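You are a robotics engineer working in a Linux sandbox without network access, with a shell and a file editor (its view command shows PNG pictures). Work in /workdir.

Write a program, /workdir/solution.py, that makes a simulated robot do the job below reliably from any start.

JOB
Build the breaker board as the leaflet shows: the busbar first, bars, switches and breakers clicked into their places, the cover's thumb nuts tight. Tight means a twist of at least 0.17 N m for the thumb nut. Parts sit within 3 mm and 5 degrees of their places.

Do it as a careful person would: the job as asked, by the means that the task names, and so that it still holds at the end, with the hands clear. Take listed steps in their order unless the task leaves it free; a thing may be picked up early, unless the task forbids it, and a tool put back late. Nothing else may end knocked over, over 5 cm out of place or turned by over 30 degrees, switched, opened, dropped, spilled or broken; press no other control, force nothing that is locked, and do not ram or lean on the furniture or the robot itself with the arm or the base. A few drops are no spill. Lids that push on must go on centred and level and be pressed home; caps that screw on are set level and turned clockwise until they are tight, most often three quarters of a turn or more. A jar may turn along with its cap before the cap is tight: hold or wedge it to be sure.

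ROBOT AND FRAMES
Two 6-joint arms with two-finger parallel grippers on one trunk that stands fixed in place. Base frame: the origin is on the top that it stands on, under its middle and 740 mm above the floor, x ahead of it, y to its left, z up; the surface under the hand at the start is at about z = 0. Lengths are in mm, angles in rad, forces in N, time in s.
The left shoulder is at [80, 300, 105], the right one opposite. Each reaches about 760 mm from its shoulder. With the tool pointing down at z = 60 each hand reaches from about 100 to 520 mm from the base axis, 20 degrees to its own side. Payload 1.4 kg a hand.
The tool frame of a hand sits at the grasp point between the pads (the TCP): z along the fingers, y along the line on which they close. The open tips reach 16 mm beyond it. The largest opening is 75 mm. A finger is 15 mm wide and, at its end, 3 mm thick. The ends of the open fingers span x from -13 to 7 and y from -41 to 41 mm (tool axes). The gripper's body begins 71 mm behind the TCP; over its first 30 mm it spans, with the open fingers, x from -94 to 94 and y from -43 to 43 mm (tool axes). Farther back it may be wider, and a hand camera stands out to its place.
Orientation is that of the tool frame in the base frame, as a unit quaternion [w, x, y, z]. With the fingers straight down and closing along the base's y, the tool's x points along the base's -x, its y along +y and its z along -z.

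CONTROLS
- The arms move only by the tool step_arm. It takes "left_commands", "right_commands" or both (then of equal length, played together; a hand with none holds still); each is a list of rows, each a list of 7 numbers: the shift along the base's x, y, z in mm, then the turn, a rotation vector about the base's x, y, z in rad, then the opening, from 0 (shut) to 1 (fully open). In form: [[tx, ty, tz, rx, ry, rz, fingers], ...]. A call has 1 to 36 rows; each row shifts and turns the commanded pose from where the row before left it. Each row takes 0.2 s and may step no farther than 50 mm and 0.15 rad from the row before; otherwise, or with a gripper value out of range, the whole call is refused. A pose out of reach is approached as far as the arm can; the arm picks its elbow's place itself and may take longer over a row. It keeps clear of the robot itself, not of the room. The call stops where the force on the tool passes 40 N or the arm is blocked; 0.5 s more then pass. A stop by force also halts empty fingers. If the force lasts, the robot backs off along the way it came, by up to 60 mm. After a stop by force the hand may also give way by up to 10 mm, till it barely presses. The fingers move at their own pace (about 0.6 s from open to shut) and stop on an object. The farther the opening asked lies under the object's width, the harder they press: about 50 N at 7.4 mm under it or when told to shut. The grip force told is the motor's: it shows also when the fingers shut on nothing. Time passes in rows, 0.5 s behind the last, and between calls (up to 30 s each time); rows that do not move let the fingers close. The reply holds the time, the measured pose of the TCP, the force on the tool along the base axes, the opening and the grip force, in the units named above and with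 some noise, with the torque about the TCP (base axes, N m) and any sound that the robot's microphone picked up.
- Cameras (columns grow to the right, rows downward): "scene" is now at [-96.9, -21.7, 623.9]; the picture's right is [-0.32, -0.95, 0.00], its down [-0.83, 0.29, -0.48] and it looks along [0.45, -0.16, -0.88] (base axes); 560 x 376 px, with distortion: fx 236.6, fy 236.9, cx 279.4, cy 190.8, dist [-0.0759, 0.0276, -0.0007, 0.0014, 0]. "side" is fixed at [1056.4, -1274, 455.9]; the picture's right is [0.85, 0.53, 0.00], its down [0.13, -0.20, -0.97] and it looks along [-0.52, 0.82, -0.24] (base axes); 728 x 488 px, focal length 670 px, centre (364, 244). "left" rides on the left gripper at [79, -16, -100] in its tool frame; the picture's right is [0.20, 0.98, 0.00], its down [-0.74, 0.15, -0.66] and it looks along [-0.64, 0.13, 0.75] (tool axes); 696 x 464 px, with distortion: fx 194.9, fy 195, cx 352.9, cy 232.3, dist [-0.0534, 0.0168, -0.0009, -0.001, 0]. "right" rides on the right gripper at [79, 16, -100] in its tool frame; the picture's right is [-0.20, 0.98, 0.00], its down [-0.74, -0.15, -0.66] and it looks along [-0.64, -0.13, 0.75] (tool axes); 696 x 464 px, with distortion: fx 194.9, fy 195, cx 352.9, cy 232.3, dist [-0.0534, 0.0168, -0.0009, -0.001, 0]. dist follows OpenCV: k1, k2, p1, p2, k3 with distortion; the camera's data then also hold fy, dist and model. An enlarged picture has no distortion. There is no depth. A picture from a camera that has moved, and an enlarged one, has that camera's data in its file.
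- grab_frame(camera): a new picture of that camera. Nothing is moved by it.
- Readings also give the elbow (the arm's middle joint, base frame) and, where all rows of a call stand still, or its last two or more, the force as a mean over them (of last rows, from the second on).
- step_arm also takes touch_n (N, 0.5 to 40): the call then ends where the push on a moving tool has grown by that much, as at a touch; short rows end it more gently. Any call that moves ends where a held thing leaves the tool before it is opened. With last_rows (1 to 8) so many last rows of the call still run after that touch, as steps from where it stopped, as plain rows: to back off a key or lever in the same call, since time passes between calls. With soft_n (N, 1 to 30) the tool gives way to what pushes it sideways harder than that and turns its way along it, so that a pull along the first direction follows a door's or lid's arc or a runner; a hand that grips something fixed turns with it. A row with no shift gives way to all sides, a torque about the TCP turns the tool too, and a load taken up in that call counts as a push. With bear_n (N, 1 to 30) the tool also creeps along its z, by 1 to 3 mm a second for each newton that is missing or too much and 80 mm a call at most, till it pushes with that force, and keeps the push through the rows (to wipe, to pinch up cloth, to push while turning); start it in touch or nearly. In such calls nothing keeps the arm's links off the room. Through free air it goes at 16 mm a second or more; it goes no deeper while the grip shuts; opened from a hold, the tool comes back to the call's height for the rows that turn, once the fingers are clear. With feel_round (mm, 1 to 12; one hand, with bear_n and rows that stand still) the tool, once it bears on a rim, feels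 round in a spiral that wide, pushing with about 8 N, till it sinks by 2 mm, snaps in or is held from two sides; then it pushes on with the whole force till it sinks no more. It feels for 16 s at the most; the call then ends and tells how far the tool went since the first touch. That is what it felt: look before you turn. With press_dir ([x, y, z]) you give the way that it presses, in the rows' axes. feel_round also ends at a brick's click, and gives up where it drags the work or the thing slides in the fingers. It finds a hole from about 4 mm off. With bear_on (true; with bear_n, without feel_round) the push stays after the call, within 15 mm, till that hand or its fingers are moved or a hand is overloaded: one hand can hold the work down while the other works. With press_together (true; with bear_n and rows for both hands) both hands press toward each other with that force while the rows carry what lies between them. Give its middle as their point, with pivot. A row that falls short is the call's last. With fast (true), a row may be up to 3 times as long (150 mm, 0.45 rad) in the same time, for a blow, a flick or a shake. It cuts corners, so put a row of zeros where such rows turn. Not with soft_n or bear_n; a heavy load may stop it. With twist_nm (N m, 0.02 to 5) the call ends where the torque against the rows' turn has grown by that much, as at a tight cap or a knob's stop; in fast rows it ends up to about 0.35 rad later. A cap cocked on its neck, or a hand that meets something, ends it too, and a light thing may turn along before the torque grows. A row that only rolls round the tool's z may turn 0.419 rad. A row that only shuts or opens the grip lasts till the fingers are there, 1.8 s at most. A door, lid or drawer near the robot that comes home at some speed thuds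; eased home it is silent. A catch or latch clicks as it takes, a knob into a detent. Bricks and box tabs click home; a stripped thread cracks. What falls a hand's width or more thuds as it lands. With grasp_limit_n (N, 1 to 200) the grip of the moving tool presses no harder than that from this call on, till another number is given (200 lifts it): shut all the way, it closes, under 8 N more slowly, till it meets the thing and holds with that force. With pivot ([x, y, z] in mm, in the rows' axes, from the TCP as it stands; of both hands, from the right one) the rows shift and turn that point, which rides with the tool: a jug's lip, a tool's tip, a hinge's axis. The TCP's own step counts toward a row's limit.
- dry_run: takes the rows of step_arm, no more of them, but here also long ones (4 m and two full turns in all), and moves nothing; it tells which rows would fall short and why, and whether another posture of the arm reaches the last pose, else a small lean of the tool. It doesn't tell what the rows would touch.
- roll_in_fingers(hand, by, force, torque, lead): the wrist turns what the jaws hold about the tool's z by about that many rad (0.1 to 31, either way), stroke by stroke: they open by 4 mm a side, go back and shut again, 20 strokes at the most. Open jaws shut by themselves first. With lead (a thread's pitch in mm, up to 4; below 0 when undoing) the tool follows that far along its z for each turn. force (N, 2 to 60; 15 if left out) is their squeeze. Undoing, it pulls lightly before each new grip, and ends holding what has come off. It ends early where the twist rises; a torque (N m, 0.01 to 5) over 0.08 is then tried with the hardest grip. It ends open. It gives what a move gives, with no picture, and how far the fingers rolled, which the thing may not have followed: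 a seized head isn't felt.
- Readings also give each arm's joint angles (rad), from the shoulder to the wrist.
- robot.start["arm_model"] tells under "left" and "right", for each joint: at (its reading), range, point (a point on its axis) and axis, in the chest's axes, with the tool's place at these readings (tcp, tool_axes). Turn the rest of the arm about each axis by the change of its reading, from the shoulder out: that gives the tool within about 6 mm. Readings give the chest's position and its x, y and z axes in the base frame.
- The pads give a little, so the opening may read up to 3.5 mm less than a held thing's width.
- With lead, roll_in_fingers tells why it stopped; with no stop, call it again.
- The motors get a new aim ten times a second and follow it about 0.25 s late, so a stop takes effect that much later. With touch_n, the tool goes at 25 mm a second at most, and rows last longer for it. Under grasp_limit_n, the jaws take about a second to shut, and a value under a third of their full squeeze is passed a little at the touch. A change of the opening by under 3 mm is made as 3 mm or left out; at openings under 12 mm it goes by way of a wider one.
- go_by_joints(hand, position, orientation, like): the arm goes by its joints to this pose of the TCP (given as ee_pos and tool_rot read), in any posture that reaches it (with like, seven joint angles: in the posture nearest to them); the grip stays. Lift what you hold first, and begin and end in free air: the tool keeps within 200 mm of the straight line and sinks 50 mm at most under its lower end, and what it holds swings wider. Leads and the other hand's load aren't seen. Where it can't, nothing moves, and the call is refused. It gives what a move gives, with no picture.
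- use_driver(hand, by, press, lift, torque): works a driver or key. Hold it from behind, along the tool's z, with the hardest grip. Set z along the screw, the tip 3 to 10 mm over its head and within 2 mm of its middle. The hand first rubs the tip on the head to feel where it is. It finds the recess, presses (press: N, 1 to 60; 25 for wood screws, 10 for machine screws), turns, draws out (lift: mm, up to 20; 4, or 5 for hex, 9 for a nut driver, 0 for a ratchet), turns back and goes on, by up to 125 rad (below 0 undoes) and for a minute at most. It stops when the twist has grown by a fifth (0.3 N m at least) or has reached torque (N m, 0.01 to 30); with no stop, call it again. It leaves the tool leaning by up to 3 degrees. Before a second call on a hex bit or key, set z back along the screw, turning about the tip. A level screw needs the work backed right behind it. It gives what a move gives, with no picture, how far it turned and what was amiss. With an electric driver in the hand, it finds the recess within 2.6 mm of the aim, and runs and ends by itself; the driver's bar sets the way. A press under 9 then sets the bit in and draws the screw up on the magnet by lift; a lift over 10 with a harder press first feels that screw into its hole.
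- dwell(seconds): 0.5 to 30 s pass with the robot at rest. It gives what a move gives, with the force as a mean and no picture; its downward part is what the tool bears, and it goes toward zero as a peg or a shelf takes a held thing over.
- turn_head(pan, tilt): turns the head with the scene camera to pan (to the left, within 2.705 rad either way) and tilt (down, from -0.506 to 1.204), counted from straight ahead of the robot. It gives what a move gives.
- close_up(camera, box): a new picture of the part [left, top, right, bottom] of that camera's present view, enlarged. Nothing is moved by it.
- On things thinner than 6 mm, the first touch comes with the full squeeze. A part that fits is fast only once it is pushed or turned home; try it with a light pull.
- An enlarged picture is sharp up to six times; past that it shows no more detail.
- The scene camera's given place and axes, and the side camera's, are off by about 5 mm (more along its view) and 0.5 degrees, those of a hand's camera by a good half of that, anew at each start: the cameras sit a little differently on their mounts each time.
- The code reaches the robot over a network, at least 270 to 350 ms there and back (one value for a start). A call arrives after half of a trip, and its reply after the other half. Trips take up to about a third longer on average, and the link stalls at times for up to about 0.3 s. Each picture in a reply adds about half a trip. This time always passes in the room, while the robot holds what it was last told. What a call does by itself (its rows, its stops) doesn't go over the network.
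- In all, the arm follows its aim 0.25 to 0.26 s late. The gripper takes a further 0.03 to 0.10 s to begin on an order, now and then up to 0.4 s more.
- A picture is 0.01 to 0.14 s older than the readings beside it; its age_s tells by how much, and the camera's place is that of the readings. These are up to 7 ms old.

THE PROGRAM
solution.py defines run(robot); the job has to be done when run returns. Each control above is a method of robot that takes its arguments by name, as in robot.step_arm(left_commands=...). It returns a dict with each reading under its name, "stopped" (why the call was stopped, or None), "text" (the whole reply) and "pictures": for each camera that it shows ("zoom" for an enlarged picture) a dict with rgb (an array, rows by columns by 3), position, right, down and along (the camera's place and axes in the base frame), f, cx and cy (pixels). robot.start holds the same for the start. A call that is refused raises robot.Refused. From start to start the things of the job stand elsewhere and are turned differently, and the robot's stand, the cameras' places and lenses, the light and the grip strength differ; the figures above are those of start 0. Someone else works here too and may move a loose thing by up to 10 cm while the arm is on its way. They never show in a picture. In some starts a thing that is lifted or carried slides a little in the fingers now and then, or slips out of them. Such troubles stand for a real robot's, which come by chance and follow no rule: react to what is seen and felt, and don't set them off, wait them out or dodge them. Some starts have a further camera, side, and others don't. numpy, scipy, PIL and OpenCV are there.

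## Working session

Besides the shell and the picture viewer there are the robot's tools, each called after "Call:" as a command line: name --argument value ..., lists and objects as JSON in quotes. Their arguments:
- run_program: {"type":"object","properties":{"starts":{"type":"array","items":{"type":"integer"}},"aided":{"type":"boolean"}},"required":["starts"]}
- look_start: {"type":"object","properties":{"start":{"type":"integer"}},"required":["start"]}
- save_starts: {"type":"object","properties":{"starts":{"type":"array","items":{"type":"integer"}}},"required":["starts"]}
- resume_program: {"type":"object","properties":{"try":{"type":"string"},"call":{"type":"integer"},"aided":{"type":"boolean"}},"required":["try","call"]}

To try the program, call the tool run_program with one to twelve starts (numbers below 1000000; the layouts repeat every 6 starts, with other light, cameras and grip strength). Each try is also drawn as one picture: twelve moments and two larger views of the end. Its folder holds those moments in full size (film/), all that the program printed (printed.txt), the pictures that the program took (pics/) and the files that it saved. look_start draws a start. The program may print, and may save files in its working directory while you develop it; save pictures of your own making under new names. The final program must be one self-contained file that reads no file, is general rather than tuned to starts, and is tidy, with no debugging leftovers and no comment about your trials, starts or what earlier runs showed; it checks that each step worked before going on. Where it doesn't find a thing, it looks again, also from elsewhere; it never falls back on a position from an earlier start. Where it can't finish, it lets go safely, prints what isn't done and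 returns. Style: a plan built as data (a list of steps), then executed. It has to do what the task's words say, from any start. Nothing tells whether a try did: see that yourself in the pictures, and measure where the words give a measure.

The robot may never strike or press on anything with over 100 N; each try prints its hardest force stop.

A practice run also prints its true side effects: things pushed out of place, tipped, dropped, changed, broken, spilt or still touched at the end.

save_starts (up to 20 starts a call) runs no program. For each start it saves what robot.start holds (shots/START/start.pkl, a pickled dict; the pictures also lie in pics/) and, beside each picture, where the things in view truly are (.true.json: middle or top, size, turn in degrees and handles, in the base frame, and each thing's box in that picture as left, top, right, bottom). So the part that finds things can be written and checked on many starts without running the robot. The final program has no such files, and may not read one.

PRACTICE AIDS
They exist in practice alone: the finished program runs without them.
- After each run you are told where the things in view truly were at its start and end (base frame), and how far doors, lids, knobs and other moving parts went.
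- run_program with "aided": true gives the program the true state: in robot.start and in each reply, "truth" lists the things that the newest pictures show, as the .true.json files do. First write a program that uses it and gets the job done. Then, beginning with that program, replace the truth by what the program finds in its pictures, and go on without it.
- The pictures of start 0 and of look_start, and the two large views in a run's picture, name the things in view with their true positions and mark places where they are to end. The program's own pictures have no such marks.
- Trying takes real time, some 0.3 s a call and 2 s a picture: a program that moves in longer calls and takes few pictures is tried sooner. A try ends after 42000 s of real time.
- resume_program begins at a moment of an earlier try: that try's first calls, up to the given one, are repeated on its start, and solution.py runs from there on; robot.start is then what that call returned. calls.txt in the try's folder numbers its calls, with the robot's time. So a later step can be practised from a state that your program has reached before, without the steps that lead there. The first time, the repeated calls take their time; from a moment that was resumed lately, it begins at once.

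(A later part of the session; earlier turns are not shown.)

```bash
cd /workdir && cat src/a_geom.py src/b_shape.py src/c_models.py src/cc_kinds.py
```

```text
import collections
import functools
import itertools
import math
import re

import cv2
import numpy as np
from scipy.spatial import ConvexHull
from scipy.spatial.transform import Rotation


# ---------------------------------------------------------------- geometry

def vec(*values):
    return np.array(values, float)


def unit(v):
    return v / np.linalg.norm(v)


def rot(rotvec):
    return cv2.Rodrigues(np.asarray(rotvec, float).reshape(3, 1))[0]


def rotvec_of(R):
    return Rotation.from_matrix(R).as_rotvec()


def pose(R=None, p=(0, 0, 0)):
    T = np.eye(4)
    if R is not None:
        T[:3, :3] = R
    T[:3, 3] = p
    return T


def shift(x, y, z):
    return pose(None, (x, y, z))


def turn(x, y, z):
    return pose(rot((x, y, z)))


def flat_pose(x, y, yaw, z=0.0):
    return pose(rot((0, 0, yaw)), (x, y, z))


def inv(T):
    return pose(T[:3, :3].T, -T[:3, :3].T @ T[:3, 3])


def apply(T, points):
    return np.asarray(points, float) @ T[:3, :3].T + T[:3, 3]


def yaw_of(T):
    return math.atan2(T[1, 0], T[0, 0])


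def gap(A, B):
    """The shift and the turn (base axes) that take pose A to pose B."""
    return B[:3, 3] - A[:3, 3], rotvec_of(B[:3, :3] @ A[:3, :3].T)


def between(A, B, share):
    d, w = gap(A, B)
    return pose(rot(w * share) @ A[:3, :3], A[:3, 3] + d * share)


def moved(T, d, w=(0, 0, 0)):
    return pose(rot(w) @ T[:3, :3], T[:3, 3] + np.asarray(d, float))


class Chain:
    """The six joints of one arm, from the model that the robot gives at the start."""

    USED = [0, 1, 3, 4, 5, 6]

    def __init__(self, model, chest):
        take = lambda key: np.array(model[key], float)[self.USED]
        self.at, self.limits = take('at'), take('range')
        self.limits[2, 1] -= 0.4                    # folded any farther, the arm meets its own foot
        self.points = take('point') + chest
        self.axes = np.array([unit(a) for a in take('axis')])
        u, _, vt = np.linalg.svd(np.array(model['tool_axes'], float).T)
        self.tool = pose(u @ vt, np.array(model['tcp']) + chest)

    def links(self, q):
        """The tool's pose, and each joint's point and axis, at the angles q."""
        R, p = np.eye(3), np.zeros(3)
        points, axes = np.empty((6, 3)), np.empty((6, 3))
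        for i in range(6):
            points[i], axes[i] = R @ self.points[i] + p, R @ self.axes[i]
            R = R @ rot(self.axes[i] * (q[i] - self.at[i]))
            p = points[i] - R @ self.points[i]
        return pose(R, p) @ self.tool, points, axes

    def forward(self, q):
        return self.links(q)[0]

    def jacobian(self, q):
        T, points, axes = self.links(q)
        return T, np.vstack([np.cross(axes, T[:3, 3] - points).T, axes.T])

    def inverse(self, goal, q=None):
        """Joint angles for a pose, whatever the limits; None where it is too far."""
        if q is None:
            d = goal[:3, 3] - self.points[0]
            q = self.at.copy()
            q[0] = math.atan2(d[1], d[0]) * self.axes[0][2]
            q[5] += rotvec_of(self.forward(q)[:3, :3].T @ goal[:3, :3])[2] * -self.axes[5][2]
        q = np.array(q, float)
        scale = vec(1, 1, 1, 200, 200, 200)
        for _ in range(40):
            T, J = self.jacobian(q)
            miss = np.concatenate(gap(T, goal)) * scale
            if np.abs(miss).max() < 0.02:
                q[5] = (q[5] + math.pi) % math.tau - math.pi
                return q
            J = J * scale[:, None]
            step = np.linalg.solve(J.T @ J + 25 * np.eye(6), J.T @ miss)
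            q += step * min(1.0, 0.4 / np.abs(step).max())
        return None

    def room(self, q):
        """How far the angles q are from the nearest joint limit; a nearly straight elbow has little left to give."""
        if q is None:
            return -1.0
        low, high = q - self.limits[:, 0], self.limits[:, 1] - q
        return float(min(low.min(), high.min(), 0.4 * low[2] ** 2))


# ---------------------------------------------------------------- shapes

TABLE = (100, 121, 140)


class Solid:
    """A convex piece: its planes, and its edges with the normals of the faces that meet there."""

    def __init__(self, corners, colour, bevel=0.0):
        self.corners, self.bevel = np.array(corners, float), bevel
        self.colour = (*colour, 0.66)[:4]           # red, green, blue and how light its upright faces are
        self.span = None
        hull = ConvexHull(self.corners)
        _, first = np.unique(hull.equations.round(4) + 0.0, axis=0, return_index=True)
        self.planes = hull.equations[first]
        self.edges = {}
        for i, face in enumerate(hull.simplices):
            for k, j in enumerate(hull.neighbors[i]):
                n1, n2 = hull.equations[i, :3], hull.equations[j, :3]
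                if n1 @ n2 < 0.9999:
                    self.edges[tuple(sorted(np.delete(face, k)))] = (n1, n2)

    def shifted(self, by):
        other = Solid(self.corners + by, self.colour, self.bevel)
        other.span = None if self.span is None else self.span + by
        return other

    def edge_points(self, spacing):
        """Rows of point, direction, the two normals and the bevel."""
        rows = []
        for (i, j), (n1, n2) in sorted(self.edges.items()):
            a, b = self.corners[i], self.corners[j]
            length = np.linalg.norm(b - a)
            if length > 1.2:
                count = max(1, round(length / spacing))
                rest = [*(b - a) / length, *n1, *n2, self.bevel]
                rows += [[*(a + (b - a) * (k + 0.5) / count), *rest] for k in range(count)]
        return rows


def box(x, y, z, colour, bevel=0.0):
    """A block by its spans along x, y and z; a single number is a half width."""
    spans = [(-s, s) if np.isscalar(s) else sorted(s) for s in (x, y, z)]
    solid = Solid([(a, b, c) for a in spans[0] for b in spans[1] for c in spans[2]], colour, bevel)
    solid.span = np.array(spans, float).T
    return solid


def rod(x, y, radius, z, colour, sides=12):
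    """An upright cylinder."""
    angles = np.arange(sides) * math.tau / sides
    return Solid([(x + radius * math.cos(a), y + radius * math.sin(a), h) for a in angles for h in z], colour)


class Shape:
    """A rigid thing made of convex pieces, with points along all of its edges."""

    def __init__(self, solids, spacing):
        self.solids, boxes = solids, [s for s in solids if s.span is not None]
        self.spacing = spacing
        self.hulls = [s for s in solids if s.span is None]
        self.boxes = np.array([s.span for s in boxes]).reshape(-1, 2, 3)
        self.colours = np.array([s.colour for s in boxes + self.hulls], float)
        self.edges = np.array([row for s in solids for row in s.edge_points(spacing)])
        corners = np.concatenate([s.corners for s in solids])
        points = np.concatenate([corners, self.edges[:, :3]])
        self.skin = points[np.unique((points / 4).round(), axis=0, return_index=True)[1]]
        self.low, self.high = corners.min(0), corners.max(0)
        self.middle = (self.low + self.high) / 2
        self.radius = np.linalg.norm(self.high - self.low) / 2

    def outline(self, eye):
        """Sharp corners, seen points and directions of the edges that face an eye at this place."""
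        p, along, n1, n2, bevel = np.split(self.edges, [3, 6, 9, 12], axis=1)
        f1, f2 = (((eye - p) * n).sum(1, keepdims=True) for n in (n1, n2))
        out = np.where((f1 > 0) & (f2 > 0), n1 + n2, np.abs(f2) * n1 + np.abs(f1) * n2)
        out /= np.linalg.norm(out, axis=1, keepdims=True) + 1e-9
        facing = ((f1 > 0) | (f2 > 0))[:, 0]
        return p[facing], (p + bevel * (out - n1 - n2))[facing], along[facing]

    def cast(self, eye, rays):
        """For each ray: how far it goes, and the colour and the normal that it meets."""
        rays = np.where(np.abs(rays) < 1e-9, 1e-9, rays)
        reach, which = np.full(len(rays), np.inf), np.zeros(len(rays), int)
        normal, rows = np.zeros((len(rays), 3)), np.arange(len(rays))
        if len(self.boxes):
            a, b = ((self.boxes[None, :, k] - eye) / rays[:, None] for k in (0, 1))
            entry = np.minimum(a, b)
            near, far = entry.max(2), np.maximum(a, b).min(2)
            near[(near > far) | (near < 0)] = np.inf
            which = near.argmin(1)
            reach = near[rows, which]
            face = entry[rows, which].argmax(1)
            normal[rows, face] = -np.sign(rays[rows, face])
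        for k, hull in enumerate(self.hulls):
            rate = rays @ hull.planes[:, :3].T + 1e-12
            cross = -(hull.planes[:, :3] @ eye + hull.planes[:, 3]) / rate
            entry = np.where(rate < 0, cross, -np.inf)
            near, far = entry.max(1), np.where(rate > 0, cross, np.inf).min(1)
            hit = (near > 0) & (near < far) & (near < reach)
            reach[hit], which[hit] = near[hit], len(self.boxes) + k
            normal[hit] = hull.planes[entry[hit].argmax(1), :3]
        return reach, self.colours[which], normal

    def distance(self, points):
        """Roughly how far points of its own frame are from the shape; below 0 inside."""
        least = np.full(len(points), np.inf)
        if len(self.boxes):
            out = np.maximum(self.boxes[None, :, 0] - points[:, None], points[:, None] - self.boxes[None, :, 1])
            least = (np.linalg.norm(np.maximum(out, 0), axis=2) + np.minimum(out.max(2), 0)).min(1)
        for hull in self.hulls:
            least = np.minimum(least, (points @ hull.planes[:, :3].T + hull.planes[:, 3]).max(1))
        return least


def cast(bodies, eye, rays):
    """Distance, shaded colour, normal and body (-1: the table) that each ray meets."""
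    reach = np.full(len(rays), 5000.0)
    colour = np.tile(vec(*TABLE, 1), (len(rays), 1))
    normal = np.tile(vec(0, 0, 1), (len(rays), 1))
    owner = np.full(len(rays), -1)
    for k, (shape, T) in enumerate(bodies):
        to_middle = apply(T, shape.middle) - eye
        near = np.flatnonzero(to_middle @ to_middle - (rays @ to_middle) ** 2 < shape.radius ** 2)
        if len(near):
            t, c, n = shape.cast(apply(inv(T), eye), rays[near] @ T[:3, :3])
            hit = t < reach[near]
            i = near[hit]
            reach[i], colour[i], normal[i], owner[i] = t[hit], c[hit], n[hit] @ T[:3, :3].T, k
    return reach, colour[:, :3] * (1 - (1 - colour[:, 3:]) * (1 - np.maximum(normal[:, 2:], 0))), normal, owner


def height_of(shape, T):
    return apply(T, shape.skin)[:, 2].min()


def separation(a, A, b, B, enough):
    """The least distance between two posed shapes; anything over 'enough' is as good."""
    if np.linalg.norm(apply(A, a.middle) - apply(B, b.middle)) > a.radius + b.radius + enough:
        return enough
    for one, other, T in ((a, b, inv(B) @ A), (b, a, inv(A) @ B)):
        points = apply(T, one.skin)
        near = ((points > other.low - enough) & (points < other.high + enough)).all(1)
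        if near.any():
            enough = min(enough, other.distance(points[near]).min())
    return enough


# ---------------------------------------------------------------- the kit and the robot, in mm

GREY, DARK, STEEL, SLOT = (170, 170, 165), (85, 85, 90), (135, 135, 130), (60, 60, 60)
WHITE, BLACK, SHADE = (225, 225, 220), (50, 48, 50), (60, 66, 70, 1)
BRASS, COPPER, SCREW = (175, 140, 60, 0.35), (170, 90, 45, 0.4), (200, 200, 205, 0.5)
PAINT = {'black': BLACK, 'orange': (228, 125, 55), 'red': (200, 55, 55),
         'yellow': (230, 195, 45), 'blue': (50, 100, 195), 'green': (55, 150, 80)}
PITCH = 18.0
POST = vec(102, 62)
FINGERTIP = 16.0
NUT_WIDTH = 24.2


def board_shape():
    """x runs along the rail, y towards the holders of the bars, z up from the table."""
    solids = [box(116, 81, (0, 4.3), GREY), box(94, 17, (28.8, 30.2), STEEL), box(91.7, 14.4, (4, 28.8), GREY, 2)]
    for k in range(10):
        x = (k - 4.5) * PITCH
        solids.append(box((x - 5.45, x + 5.45), 2.45, (30.2, 30.25), SLOT))
    for a in (-1, 1):
        x = a * 48
        solids += [box((a * 116.1, a * 113), 81, (0, 22.1), GREY, 1), box(116, (a * 81, a * 77.9), (0, 22.1), GREY, 1),
                   box((a * 116, a * 138), 11.8, (0, 3), GREY), box((a * 90.7, a * 94.2), 17, (30, 41.7), DARK, 0.6),
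                   box((x - 41.4, x + 41.4), (54.5, 73.5), (4, 18), DARK, 0.6),
                   box((a * 88.7, a * 91.7), (-43.4, -29.4), (4, 14), DARK, 0.6),
                   rod(*a * POST, 5.7, (4, 73), WHITE), rod(*a * POST, 3.1, (73, 87), GREY)]
        for b in (-1, 1):
            solids += [box((a * 70, a * 91.7), (-36.4 + b * 7, -36.4 + b * 4.05), (4, 14), DARK, 0.6),
                       box((x + b * 41.4, x + b * 38.4), (54.5, 73.5), (18, 22), DARK, 0.6)]
            solids += [box((x + b * 12, x + b * 41.4), (64 + c * 9.5, 64 + c * 6.5), (18, 22), DARK, 0.6)
                       for c in (-1, 1)]
    return Shape(solids, 3.0)


def module_shape(colour, slots):
    """A switch or a breaker: a white body with a notch for the rail, a coloured nose and a lever."""
    half = slots * PITCH / 2 - 0.3
    lever = PAINT['red'] if colour == 'black' else BLACK
    return Shape([box(half, 42, (4.4, 46), WHITE, 0.5), box(half, (18.5, 42), (0, 6), WHITE, 0.5),
                  box(half, (-42, -18.5), (0, 6), WHITE, 0.5), box(half - 0.07, 22.4, (46, 66.2), PAINT[colour], 0.5),
                  box(half - 3, (-11.4, -4.7), (66.2, 74.1), lever, 1.4)], 2.0)


def bar_shape(colour):
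    screws = [rod(k * 28 / 3, 0, 2.7, (18, 19.3), SCREW) for k in range(-3, 4)]
    return Shape([box(38, 6, (0, 12), PAINT[colour], 1), box(34, 3.9, (12, 18), BRASS, 0.3)] + screws, 1.5)


def busbar_shape():
    teeth = [box((x - 3.9, x + 3.9), 0.95, (14, 20), COPPER) for x in (np.arange(10) - 4.5) * PITCH]
    return Shape([box(88, 3.5, (0, 14), PAINT['orange'], 0.7)] + teeth, 2.0)


def cover_shape():
    solids = [box(39.7, (-54.5, -40.5), (64, 81.5), (105, 105, 105), 1.5)]
    for a in (-1, 1):
        solids += [box(120, (a * 23.25, a * 85), (61, 64), WHITE), box((a * 91.2, a * 120), 85, (61, 64), WHITE),
                   box(120, (a * 82, a * 85), (0.5, 64), WHITE), box((a * 117, a * 120), 85, (0.5, 64), WHITE),
                   box(117, (a * 81.9, a * 82), (0.5, 61), SHADE), box((a * 116.9, a * 117), 82, (0.5, 61), SHADE),
                   rod(*a * POST, 4, (64, 64.05), SLOT)]
    return Shape(solids, 3.0)


def nut_shape():
    """A twelve-sided knob on a collar, with two of its flats across y."""
    angles = (np.arange(12) + 0.5) * math.tau / 12
    ring = lambda radius, z: [(radius * math.cos(a), radius * math.sin(a), z) for a in angles]
    return Shape([Solid(ring(12.38, 4.4) + ring(12.38, 16.7), (55, 57, 62)), rod(0, 0, 7.9, (0, 4.4), (55, 57, 62)),
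                  Solid(ring(12.38, 16.7) + ring(11.4, 17.85), (70, 70, 74)),
                  rod(0, 0, 3.3, (17.85, 17.9), (15, 15, 15))], 1.2)


def leaflet_shape():
    panel = [(x, y + t, z) for x in (-210, 210) for y, z in ((-96, 0), (38, 265)) for t in (0, 3)]
    return Shape([Solid(panel, WHITE), box(210, (-93, 96), (0, 2), GREY)], 8.0)


def stand_shape():
    """The head's pole and the feet of both arms, in the base frame."""
    ring = np.arange(8) * math.tau / 8
    pole = [(x + 22 * math.cos(a), 22 * math.sin(a), z) for x, z in ((0, 60), (-135, 500)) for a in ring]
    solids = [rod(0, 0, 56, (0, 10), GREY), rod(0, 0, 44, (10, 75), BLACK), Solid(pole, BLACK)]
    for y in (-300, 300):
        solids += [rod(60, y, 58, (0, 140), BLACK), box((22, 98), (y - 105, y + 105), (0, 6), BLACK)]
    return Shape(solids, 8.0)


@functools.lru_cache(maxsize=None)
def fingers_shape(opening, spacing=4.0):
    """Both fingers in the tool frame, each by its cross-sections: z, near and far edge, inner and outer face."""
    sections = [(FINGERTIP, 3.9, -4.7, 0, 3.4), (8.4, 5.5, -15.4, 0, 4.2), (-9.4, 5.1, -29.2, 0.2, 7.4),
                (-55, 5.5, -65.3, 3.2, 26.2)]
    solids = []
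    for a in (-1, 1):
        rings = [[(x, a * (opening / 2 + y), z)
                  for x, y in ((near, inner), (near, outer), (far, inner + 0.5 * (z < 12)), (far, inner + 2.6))]
                 for z, near, far, inner, outer in sections]
        solids += [Solid(low + high, (55, 55, 57)) for low, high in zip(rings, rings[1:])]
    return Shape(solids, spacing)


@functools.lru_cache(maxsize=None)
def palm_shape(side):
    """The gripper's body with its camera and the wrist, in the tool frame."""
    y = 16 if side == 'right' else -16
    stalk = [(x, y + b, z + c) for x, z in ((70, -112), (-20, -165)) for b in (-6, 6) for c in (-6, 6)]
    return Shape([box((-94, 7), 48, (-80, -55), BLACK), rod(-44, 0, 32, (-200, -80), BLACK, 8),
                  box((-96, -70), 22, (-120, -80), BLACK), box((62, 96), (y - 17, y + 17), (-118, -84), BLACK),
                  Solid(stalk, BLACK), box((-120, -10), 36, (-275, -135), BLACK)], 6.0)


# ---------------------------------------------------------------- kinds of things and ways to hold them

UP = vec(0, 0, 1)
FINGERS_DOWN = np.diag([-1.0, 1.0, -1.0])


class Grasp:
    """The tool's pose in a thing's frame, from the place of the fingertips and three angles in degrees.

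    The tilt is about the line on which the jaws close; a lean sets the jaws askew to the faces.
    """

    def __init__(self, tip, width, yaw, tilt, lean, cost):
        yaw_, tilt_, lean_ = np.radians((yaw, tilt, lean))
        R = rot((0, 0, yaw_)) @ rot((lean_, 0, 0)) @ rot((0, -tilt_, 0)) @ FINGERS_DOWN
        self.T = pose(R, tip) @ shift(0, 0, -FINGERTIP)
        self.width, self.lean, self.cost = width, lean_, cost

    def suits(self, T):
        """Whether the hand stays above the table with the thing at the pose T."""
        tool = T @ self.T
        return height_of(fingers_shape(round(self.width)), tool) > 0.5 and height_of(palm_shape('right'), tool) > 6


def grasps(tips, width, tilts, yaws=(0,), leans=(0,), cost=0.0):
    """All combinations; the first tilt is the best one."""
    return [Grasp(tip, width, yaw, tilt, lean, cost + abs(tilt - tilts[0]) / 4 + abs(lean) / 2)
            for tip in tips for yaw in yaws for tilt in tilts for lean in leans]


Sign = collections.namedtuple('Sign', 'colour middle size')


class Kind:
    """A kind of thing.

    signs: patches of a telling colour; the first serves when it stands upright, the last when it has fallen over.
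    least: the least scores of a true match, as the head and as a hand sees it.
    folds: how many turns about its z leave it the same.
    fitting: the grasps with which it can be put into its place; moving: more that serve to shift it or stand it up.
    falls: the quarter turns about its x and y after which it can lie on the table.
    period: the distance at which a pattern on it repeats along x.
    pushing: where the fingertips go to press it home when it stands in its place.
    """

    def __init__(self, name, shape, signs, least, folds=1, fitting=(), moving=(), falls=(), period=0.0, pushing=None):
        self.name, self.shape, self.signs, self.folds = name, shape, signs, folds
        self.least_afar, self.least_near = least
        self.period, self.pushing = period, pushing
        self.fitting, self.moving = fitting, [*fitting, *moving]
        self.twins = [turn(0, 0, k * math.tau / folds) for k in range(folds)]
        self.rests = [np.eye(4)]
        for x, y in falls:
            T = turn(x * math.pi / 2, y * math.pi / 2, 0)
            self.rests.append(moved(T, -np.r_[apply(T, shape.middle)[:2], height_of(shape, T)]))

    def levelled(self, T):
        """The pose nearest to T in which it rests on the table."""
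        rest = max((rest @ twin for rest in self.rests for twin in self.twins), key=lambda R: R[2, :3] @ T[2, :3])
        frame = T @ inv(rest)
        return flat_pose(*frame[:2, 3], yaw_of(frame)) @ rest


def module_kind(name, colour, slots):
    half, tilts = slots * PITCH / 2 - 0.3, (6, 0, 13, 20, 28, -8, 36, 44)
    top = Sign(PAINT['red'], (0, -8, 71), 9) if colour == 'black' else Sign(PAINT[colour], (0, 0, 60), 14)
    off_neighbour = lambda tilt: max(-1.5, 9.5 - half + 16 * math.tan(math.radians(tilt)))
    fitting = [Grasp((off_neighbour(tilt), 0, 50), 44.8, 0, tilt, 0, abs(tilt - 4) / 4)
               for tilt in (4, -3, 10, 15, 20, 28) if off_neighbour(tilt) < 5.5]
    moving = grasps([(0, 0, 46)], 2 * half, tilts + (52, -44), (90, -90), cost=1)
    for yaw, way in ((0, 1), (180, -1)):
        moving += grasps([(-1.5 * way, 0, 50)], 44.8, tilts, (yaw,), cost=0.5)
        moving += grasps([(2.5 * way, 0, 55)], 44.8, (58, 62, 75, 88, 100, 112), (yaw,), cost=6)
        moving += grasps([(-2.5 * way, 0, 57)], 44.8, (-53, -47, -70, -82, -94), (yaw,), cost=6)
    return Kind(name, module_shape(colour, slots), [top, Sign(WHITE, (0, 0, 24), 26)], (0.45, 0.2), 1, fitting, moving,
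                [(0, 1), (0, -1), (1, 0), (-1, 0)], pushing=Grasp((0, 0, 46), 58, 0, 4, 0, 0))


def bar_kind(name, colour, seen_as):
    tilts = (12, 6, 18, 24, 30, 0, 36, 42)
    return Kind(name, bar_shape(colour), [Sign(seen_as, (0, 0, 7), 18)], (0.08, 0.2), 2,
                grasps([(-3, 0, 5)], 12, tilts[:4]),
                grasps([(-3, 0, 5), (-26, 0, 5), (22, 0, 5)], 12, tilts, cost=1)
                + grasps([(-3, 0, 7), (-26, 0, 7)], 12, tilts, leans=(-12, 12, -22, 22), cost=2),
                period=28 / 3, pushing=Grasp((0, 0, 19), 0, 0, 10, 0, 0))


def busbar_kind():
    tilts = (10, 4, 16, 22, 28, 34, 40)
    return Kind('busbar', busbar_shape(), [Sign((150, 80, 45), (0, 0, 10), 35)], (0.2, 0.2), 2,
                grasps([(-3, 0, 4)], 7, tilts[:4]),
                grasps([(-3, 0, 4), (-45, 0, 4), (40, 0, 4)], 7, tilts, cost=1)
                + grasps([(-3, 0, 6), (-45, 0, 6)], 7, tilts, leans=(-12, 12), cost=2), period=PITCH)


def cover_kind():
    tilts = (18, 24, 30, 36, 42, 48, 54, 60)
    return Kind('cover', cover_shape(), [Sign(WHITE, (0, 0, 50), 65)], (0.5, 0.33), 1,
                grasps([(-3, -47.5, 67.5)], 14, tilts[:3]),
                grasps([(-3, -47.5, 68)], 14, tilts, cost=1) + grasps([(-24, -47.5, 68)], 14, tilts, cost=4)
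                + grasps([(3, -47.5, 68)], 14, tilts, (180,), cost=1))


def nut_kind():
    return Kind('thumb nut', nut_shape(), [Sign((40, 42, 48), (0, 0, 11), 9)], (0.42, 0.3), 12,
                grasps([(0, 0, 6)], NUT_WIDTH, (4, 10, 16, 22, 28, 34, 40)))


KINDS = {kind.name: kind for kind in [
    Kind('leaflet', leaflet_shape(), [Sign(WHITE, (0, -29, 133), 110)], (0.25, 0.2)),
    Kind('board', board_shape(), [Sign((135, 135, 135), (0, 0, 12), 60)], (0.25, 0.18)),
    cover_kind(), module_kind('orange safety switch', 'orange', 2), module_kind('black main switch', 'black', 2),
    *(module_kind(colour + ' breaker', colour, 1) for colour in ('red', 'yellow', 'blue', 'green')),
    busbar_kind(), bar_kind('blue neutral bar', 'blue', (40, 75, 140)),
    bar_kind('green earth bar', 'green', (45, 105, 62)), nut_kind()]}
```

```bash
cd /workdir && cat src/d_view.py src/dd_find.py
```

```text
# ---------------------------------------------------------------- pictures

class View:
    """A picture with its camera; the pose T may be a better one than the camera tells."""

    def __init__(self, picture, T=None):
        self.rgb = picture['rgb']
        self.height, self.width = self.rgb.shape[:2]
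        self.focal = vec(picture['f'], picture.get('fy', picture['f']))
        self.centre = vec(picture['cx'], picture['cy']) - 0.5
        self.dist = np.array(picture.get('dist', np.zeros(5)), float)
        u, _, vt = np.linalg.svd(np.array([picture[k] for k in ('right', 'down', 'along')]).T)
        self.told = pose(u @ vt, picture['position'])
        self.T = self.told if T is None else T
        self.smooth = cv2.GaussianBlur(self.rgb.astype(np.float32), (0, 0), 0.7)
        self.hidden = np.zeros((self.height, self.width), np.uint8)

    def project(self, points):
        p = apply(inv(self.T), points)
        z = np.maximum(p[..., 2], 1e-3)
        x, y = p[..., 0] / z, p[..., 1] / z
        if self.dist.any():
            k1, k2, p1, p2, k3 = self.dist
            r2 = np.minimum(x * x + y * y, 6.0)
            radial = 1 + r2 * (k1 + r2 * (k2 + r2 * k3))
            x, y = (x * radial + 2 * p1 * x * y + p2 * (r2 + 2 * x * x),
                    y * radial + 2 * p2 * x * y + p1 * (r2 + 2 * y * y))
        return np.stack([x, y], -1) * self.focal + self.centre

    def towards(self, point, pixel, half):
        """A small square view of the surroundings of a point, with so many mm to a pixel."""
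        eye = self.T[:3, 3]
        far, along = np.linalg.norm(point - eye), unit(point - eye)
        right = unit(np.cross(self.T[:3, 1], along))
        axes = np.array([right, np.cross(along, right), along])
        across = (np.mgrid[-half:half, -half:half][::-1].transpose(1, 2, 0) + 0.5) * pixel
        pixels = self.project(point + across @ axes[:2])
        coarser = np.linalg.norm(pixels[half, half + 1] - pixels[half, half])
        source = cv2.GaussianBlur(self.rgb, (0, 0), 0.4 * coarser) if coarser > 1.3 else self.rgb
        view = View({'rgb': self.sample(pixels, source), 'f': far / pixel, 'cx': half, 'cy': half,
                     'position': eye, **dict(zip(('right', 'down', 'along'), axes))})
        view.hidden = (~self.inside(pixels)).astype(np.uint8)
        return view

    def even_out(self, places):
        """Scales the colours so that the table, which shows at most of these places, has its usual one."""
        pixels = self.project(places)
        gain = TABLE / np.median(self.sample(pixels[self.inside(pixels)][None])[0], axis=0)
        self.rgb, self.smooth = ((image * gain).astype(np.float32) for image in (self.rgb, self.smooth))

    def inside(self, pixels, margin=2):
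        ok = (pixels >= margin).all(-1) & (pixels < (self.width - 1 - margin, self.height - 1 - margin)).all(-1)
        at = np.where(ok[..., None], pixels, 0).round().astype(int)
        return ok & (self.hidden[at[..., 1], at[..., 0]] == 0)

    def sample(self, pixels, image=None):
        at = pixels.astype(np.float32)
        return cv2.remap(self.smooth if image is None else image, at[..., 0], at[..., 1],
                         cv2.INTER_LINEAR, borderMode=cv2.BORDER_REPLICATE)


class Edges:
    """The edges of one body that a view should show, with the colours expected on both sides."""

    def __init__(self, view, shape, T, others=(), most=900):
        eye = view.T[:3, 3]
        corners, local, along = shape.outline(apply(inv(T), eye))
        index = np.flatnonzero(view.inside(view.project(apply(T, local))))
        stride = len(index) // (3 * most) + 1
        index = index[::stride]
        points, along = apply(T, local[index]), along[index] @ T[:3, :3].T
        sight = apply(T, corners[index]) - eye
        far = np.linalg.norm(sight, axis=1)
        across = np.cross(sight / far[:, None], along)
        slant = np.linalg.norm(across, axis=1)
        across /= slant[:, None] + 1e-9
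        spread = np.maximum(0.6, far / view.focal[0])
        colours, own, clear = [], [], []
        for sign in (-1, 1):
            rays = sight + across * (sign * spread)[:, None]
            rays /= np.linalg.norm(rays, axis=1, keepdims=True)
            reach, colour, normal, owner = cast([(shape, T), *others], eye, rays)
            off_face = np.abs(((rays * reach[:, None] - sight) * normal).sum(1))
            own.append((owner == 0) & (off_face < 0.5 + spread) & (np.abs(reach - far) < 1 + 15 * spread))
            clear.append(own[-1] | (reach > far - 1 - 3 * spread))
            colours.append(colour)
        seen = (own[0] | own[1]) & clear[0] & clear[1] & (slant > 0.25)
        c0, c1 = colours
        step = (c1 - c0) / (c1 + c0 + 60).mean(1, keepdims=True)
        contrast = np.linalg.norm(step, axis=1)
        keep = np.flatnonzero(seen & (contrast > 0.07))
        stride, keep = stride * (len(keep) // most + 1), keep[::len(keep) // most + 1]
        self.view, self.index, self.local = view, index[keep], local[index[keep]]
        self.sides = np.stack([c0[keep], c1[keep]], 1)
        self.step = step[keep] / contrast[keep, None]
        self.pixels = view.project(points[keep])
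        tangent = view.project(points[keep] + 0.1 * along[keep]) - self.pixels
        length = np.linalg.norm(tangent, axis=1)
        self.weight = np.minimum(1.0, contrast[keep] / 0.25) * np.minimum(1.0, length / 0.1 * shape.spacing * stride / 3)
        self.normal = tangent[:, ::-1] * (1, -1) / length[:, None]
        sideways = ((view.project(points[keep] + 0.1 * across[keep]) - self.pixels) * self.normal).sum(1)
        self.normal *= np.sign(sideways)[:, None]
        self.scale = np.abs(sideways) / 0.1

    def __len__(self):
        return len(self.local)

    def candidates(self, reach, count=4):
        """Across each edge, the offsets (pixels) and merits of the likeliest steps in colour."""
        offsets = np.arange(-reach - 3, reach + 4, dtype=float)
        line = self.pixels[:, None] + offsets[None, :, None] * self.normal[:, None]
        tangent = self.normal[:, None, ::-1] * (1, -1)
        profile = sum(self.view.sample(line + k * tangent) for k in (-1.5, 0, 1.5)) / 3
        slope = ((profile[:, 2:] - profile[:, :-2]) * self.step[:, None]).sum(2)
        left, mid, right = slope[:, 1:-3], slope[:, 2:-2], slope[:, 3:-1]
        before, after = profile[:, 1:-5], profile[:, 5:-1]
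        strength = np.maximum(mid, 0) / ((before + after).mean(2) + 40)
        merit = strength ** 2 / (strength ** 2 + 0.05 ** 2)
        merit *= np.exp(-0.5 * (tint_gap(before, self.sides[:, :1]) + tint_gap(after, self.sides[:, 1:])) / 0.35 ** 2)
        merit *= (mid > left) & (mid >= right) & self.view.inside(line[:, 3:-3])
        place = offsets[3:-3] + 0.5 * (left - right) / np.minimum(left - 2 * mid + right, -1e-6)
        best = np.argsort(-merit, axis=1)[:, :count]
        merit = np.take_along_axis(merit, best, 1)
        return np.where(merit > 0, np.take_along_axis(place, best, 1), 0), merit

    def jacobian(self, T, about):
        """Pixels across each edge for a shift, and for a turn about a point (base axes)."""
        points = apply(T, self.local)
        here = self.view.project(points)
        rate = np.stack([((self.view.project(points + d) - here) * self.normal).sum(1) / 0.01
                         for d in 0.01 * np.eye(3)], 1)
        return np.hstack([rate, np.cross(points - about, rate)])

    def offset(self, T):
        return ((self.view.project(apply(T, self.local)) - self.pixels) * self.normal).sum(1)


def tint(colours):
    logs = np.log(colours + 25.0)
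    return logs - logs.mean(-1, keepdims=True)


def tint_gap(a, b):
    return ((tint(a) - tint(b)) ** 2).sum(-1)


def colour_gap(a, b):
    return tint_gap(a, b) + 0.15 * np.log((a.mean(-1) + 25) / (b.mean(-1) + 25)) ** 2


def likeness(colours, colour):
    """From 0 to 1, how well colours of an evened view match this one."""
    lighter = np.log((colours.mean(-1) + 25) / (np.mean(colour) + 25))
    return np.exp(-0.5 * (tint_gap(colours, vec(*colour)) / 0.2 ** 2 + (lighter / 0.3) ** 2))


def skew(v):
    return np.array([[0, -v[2], v[1]], [v[2], 0, -v[0]], [-v[1], v[0], 0]])


def doubt(shifts, turns, pivot=(0, 0, 0)):
    """Covariance of a pose from spreads in mm and degrees; it turns about a point this far off."""
    spread = np.diag(np.concatenate([np.ones(3) * shifts, np.radians(np.ones(3) * turns)]))
    spread[:3, 3:] = skew(pivot) @ spread[3:, 3:]
    return spread @ spread.T


class Fit:
    def __init__(self, T, cov, score, count):
        self.T, self.cov, self.score, self.count = T, cov, score, count


def fit_pose(views, shape, prior, cov, others=(), start=None, reaches=(14, 7, 4), most=900):
    """Moves a shape from its likely pose till its edges lie on those in the views."""
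    T = prior if start is None else start
    stiff = np.linalg.inv(cov)
    total, score, count = stiff, 0.0, 0
    for reach in reaches:
        sets = [e for e in (Edges(v, shape, T, others, most) for v in views) if len(e) > 3]
        if not sets:
            return Fit(T, cov, 0.0, 0)
        found = [e.candidates(reach) for e in sets]
        place, merit = (np.concatenate([f[k] for f in found]) for k in (0, 1))
        weight = np.concatenate([e.weight for e in sets])
        floor = np.concatenate([np.hypot(0.45, 0.15 * e.scale) for e in sets])
        J = np.concatenate([e.jacobian(T, T[:3, 3]) for e in sets])
        for width in np.geomspace(reach / 2, reach / 6, 6):
            sigma = np.maximum(width, floor)
            miss = place - np.concatenate([e.offset(T) for e in sets])[:, None]
            like = merit * np.exp(-0.5 * (miss / sigma[:, None]) ** 2)
            share = like / (like.sum(1, keepdims=True) + 0.1)
            w = weight * 0.15 / np.maximum(0.5 * sigma, floor) ** 2
            total = stiff + J.T @ (J * (w * share.sum(1))[:, None])
            pull = J.T @ (w * (share * miss).sum(1)) + stiff @ np.concatenate(gap(T, prior))
            step = np.linalg.solve(total, pull)
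            T = moved(T, step[:3], step[3:])
        close = merit * np.exp(-0.5 * (miss / (2 * floor[:, None])) ** 2)
        score, count = float(close.max(1) @ weight / weight.sum()), len(weight)
    return Fit(T, np.linalg.inv(total), score, count)


def search(view, shape, poses, cov, radius, others=(), keep=3):
    """Slides each pose's edges over the picture; returns the best matches as poses."""
    blur = cv2.GaussianBlur(view.smooth, (0, 0), 1.3)
    level = blur.mean(2, keepdims=True) * 2 + 40
    gx, gy = (cv2.Sobel(blur, cv2.CV_32F, a, 1 - a, scale=0.25) / level for a in (1, 0))
    tints = tint(view.smooth).astype(np.float32)
    steps = np.arange(-radius, radius + 1, 2.0)
    slides = np.stack(np.meshgrid(steps, steps), -1).reshape(-1, 2)
    matches = []
    for T in poses:
        e = Edges(view, shape, T, others, 160)
        if len(e) < 10:
            continue
        at, normal = e.pixels[:, None] + slides, e.normal[:, None]
        slope = view.sample(at, gx) * normal[..., :1] + view.sample(at, gy) * normal[..., 1:]
        strength = np.maximum((slope * e.step[:, None]).sum(2), 0)
        wrong = sum(((view.sample(at + k * normal, tints) - tint(e.sides[:, None, i])) ** 2).sum(2)
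                    for i, k in enumerate((-2.5, 2.5)))
        merit = strength / (strength + 0.04) * np.exp(-0.5 * wrong / 0.35 ** 2)
        scores = (e.weight @ merit / e.weight.sum()).reshape(len(steps), -1).astype(np.float32)
        peaks = np.flatnonzero(scores == cv2.dilate(scores, np.ones((5, 5))))
        for i in peaks[np.argsort(-scores.flat[peaks])[:keep]]:
            matches.append((scores.flat[i], T, e, slides[i]))
    results = []
    for _, T, e, slide in sorted(matches, key=lambda m: -m[0])[:keep]:
        J = e.jacobian(T, T[:3, 3])
        step = np.linalg.solve(J.T @ J / 20 + np.linalg.inv(cov), J.T @ (e.normal @ slide) / 20)
        results.append(moved(T, step[:3], step[3:]))
    return results


def stitched(tiles):
    """One view from enlarged pictures that share their camera's place and axes, evened out in brightness."""
    views = [View(tile) for tile in tiles]
    focal = max(v.focal[0] for v in views)
    ends = np.array([(corner - v.centre) / v.focal * focal for v in views for corner in ((0, 0), (v.width, v.height))])
    centre, (width, height) = -ends.min(0), np.ptp(ends, axis=0).astype(int)
    whole = np.full((height, width, 3), np.nan, np.float32)
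    for v in views:
        k = focal / v.focal
        part = cv2.warpAffine(v.rgb.astype(np.float32), np.c_[np.diag(k), centre - k * v.centre], (width, height),
                              borderValue=(np.nan,) * 3)
        ratios = (whole + 1) / (part + 1)
        shared = np.isfinite(ratios).all(2)
        whole = np.where(np.isnan(whole), part * (np.median(ratios[shared], 0) if shared.any() else 1), whole)
    view = View({**tiles[0], 'rgb': np.nan_to_num(whole), 'f': focal, 'fy': focal,
                 'cx': centre[0] + 0.5, 'cy': centre[1] + 0.5})
    view.hidden = cv2.dilate(np.isnan(whole[..., 0]).astype(np.uint8), np.ones((7, 7)))
    return view


# ---------------------------------------------------------------- finding things on the table

def table_grid(low, high, step, z=0.0):
    x, y = np.meshgrid(*(np.arange(a, b, step) for a, b in zip(low, high)))
    return np.stack([x, y, np.full(x.shape, z)], -1)


def best_first(fits):
    return sorted((f for f in fits if f.count >= 20), key=lambda f: -f.score)


def distinct(poses):
    return [T for k, T in enumerate(poses) if all(np.linalg.norm(gap(T, other)[0]) > 1 for other in poses[:k])]


def rays_over(view, shape, T):
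    """Rays spread evenly over the part of a view where a body may show, and the colours found there."""
    eye, middle = view.T[:3, 3], apply(T, shape.middle)
    right = unit(np.cross(middle - eye, view.T[:3, 1]))
    across = np.array([right, unit(np.cross(middle - eye, right))]) * shape.radius
    points = middle + table_grid((-1, -1), (1, 1), 0.025).reshape(-1, 3)[:, :2] @ across
    pixels = view.project(points)
    rays = (points - eye) / np.linalg.norm(points - eye, axis=1, keepdims=True)
    inside = view.inside(pixels)
    return rays[inside], view.sample(pixels[None])[0][inside]


def presence(view, shape, T, others):
    """The share of a body's visible surface that looks more like it than like the table."""
    rays, found = rays_over(view, shape, T)
    _, colour, _, owner = cast([(shape, T), *others], view.T[:3, 3], rays)
    alike = colour_gap(found, colour) < colour_gap(found, vec(*TABLE))
    return float((alike & (owner == 0)).sum() / ((owner == 0).sum() + 5))


def discord(view, shape, poses, others):
    """For each of a body's poses, the share of the picture thereabouts that would look otherwise than it does."""
    eye = view.T[:3, 3]
    points = np.vstack([apply(T, shape.skin[::len(shape.skin) // 500 + 1]) for T in poses])
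    points = points[view.inside(view.project(points))]
    if not len(points):
        return np.zeros(len(poses))
    found, rays = view.sample(view.project(points)[None])[0], points - eye
    rays /= np.linalg.norm(rays, axis=1, keepdims=True)
    expected = (cast([(shape, T), *others], eye, rays)[1] for T in poses)
    return vec(*(np.minimum(1, colour_gap(found, colours) / 0.35 ** 2).mean() for colours in expected))


def way_round(view, shape, T, others):
    """Near 1 if a nearly symmetric body looks as it should at the pose T, near -1 if it is turned half round."""
    rays, found = rays_over(view, shape, T)
    this, other = (cast([(shape, P), *others], view.T[:3, 3], rays) for P in (T, T @ turn(0, 0, math.pi)))
    seen = (this[3] == 0) | (other[3] == 0)
    if seen.sum() < 50:
        return 0.0
    this, other, found = (np.log(colours[seen] + 25) for colours in (this[1], other[1], found))
    found -= (this + other) / 2
    found -= np.median(found, axis=0)
    return float(2 * (found * (this - other)).sum() / (((this - other) ** 2).sum() + 1))


def table_outline(view, area):
    """The convex outline of the largest stretch of the table's colour in an evened view."""
    places = table_grid(*area, 10)
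    pixels = view.project(places)
    bare = (likeness(view.sample(pixels), TABLE) > 0.7) & view.inside(pixels)
    _, labels, stats, _ = cv2.connectedComponentsWithStats(cv2.medianBlur(bare.astype(np.uint8), 3))
    return ConvexHull(places[labels == 1 + stats[1:, cv2.CC_STAT_AREA].argmax()][:, :2]).equations


def seeds(view, sign, height, area, others, count):
    """Places at this height over the table where a patch of the sign's colour stands out."""
    step = max(2.0, sign.size / 8)
    places, outline = table_grid(*area, step, height), table_outline(view, area)
    pixels = view.project(places)
    liking = (likeness(view.sample(pixels), sign.colour) * view.inside(pixels)).astype(np.float32)
    liking *= (places[..., :2] @ outline[:, :2].T + outline[:, 2]).max(2) < sign.size
    lit = liking > 0.05
    rays = places[lit] - view.T[:3, 3]
    reach = cast(others, view.T[:3, 3], rays / np.linalg.norm(rays, axis=1, keepdims=True))[0]
    liking[lit] *= reach > np.linalg.norm(rays, axis=1) + 12
    inner, outer = (cv2.GaussianBlur(liking, (0, 0), k * sign.size / step, borderType=cv2.BORDER_CONSTANT)
                    for k in (1, 2))
    merit = inner - outer
    peaks = np.flatnonzero((merit == cv2.dilate(merit, np.ones((7, 7)))) & (merit > max(0.15 * merit.max(), 0.005)))
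    return places.reshape(-1, 3)[peaks[np.argsort(-merit.flat[peaks])[:count]]]


def spot(view, kind, rest, area, others, count=5):
    """The best fit of the kind, in one of its rests, at each likely place of an evened view; the best first."""
    shape, sign, fits = kind.shape, kind.signs[0 if rest is kind.rests[0] else -1], []
    cov, patch = doubt((30, 30, 0.5), (0.3, 0.3, 8)), apply(rest, sign.middle)
    yaws = np.arange(0, math.tau / (kind.folds if abs(rest[2, 2]) > 0.5 else 1) - 0.1, math.radians(10))
    for seed in seeds(view, sign, patch[2], area, others, count):
        pixel = max(shape.radius / 35, np.linalg.norm(seed - view.T[:3, 3]) / view.focal[0])
        slide = int(max(8, min(1.2 * sign.size / pixel, 24)))
        near = view.towards(seed, pixel, int(1.6 * shape.radius / pixel) + slide + 10)
        poses = [flat_pose(*seed[:2], yaw) @ shift(-patch[0], -patch[1], 0) @ rest for yaw in yaws]
        rough = [fit_pose([near], shape, T, cov, others, reaches=(5, 3), most=300).T
                 for T in search(near, shape, poses, cov, slide, others, 4)]
        polish = lambda T: fit_pose([view], shape, T, cov, others, reaches=(7, 4, 3), most=500)
        fine = best_first(map(polish, rough))
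        if fine and kind.folds == 1:
            both = best_first([fine[0], polish(fine[0].T @ turn(0, 0, math.pi))])
            fine = sorted(both, key=lambda f: -f.score - 0.2 * way_round(view, shape, f.T, others))
        for fit in fine[:1]:
            fit = polish(polish(fit.T).T)
            fit.score *= min(1.0, presence(view, shape, fit.T, others) / 0.55)
            if all(separation(shape, fit.T, *other, 0) > -6 for other in others):
                fits.append(fit)
    return best_first(fits)
```

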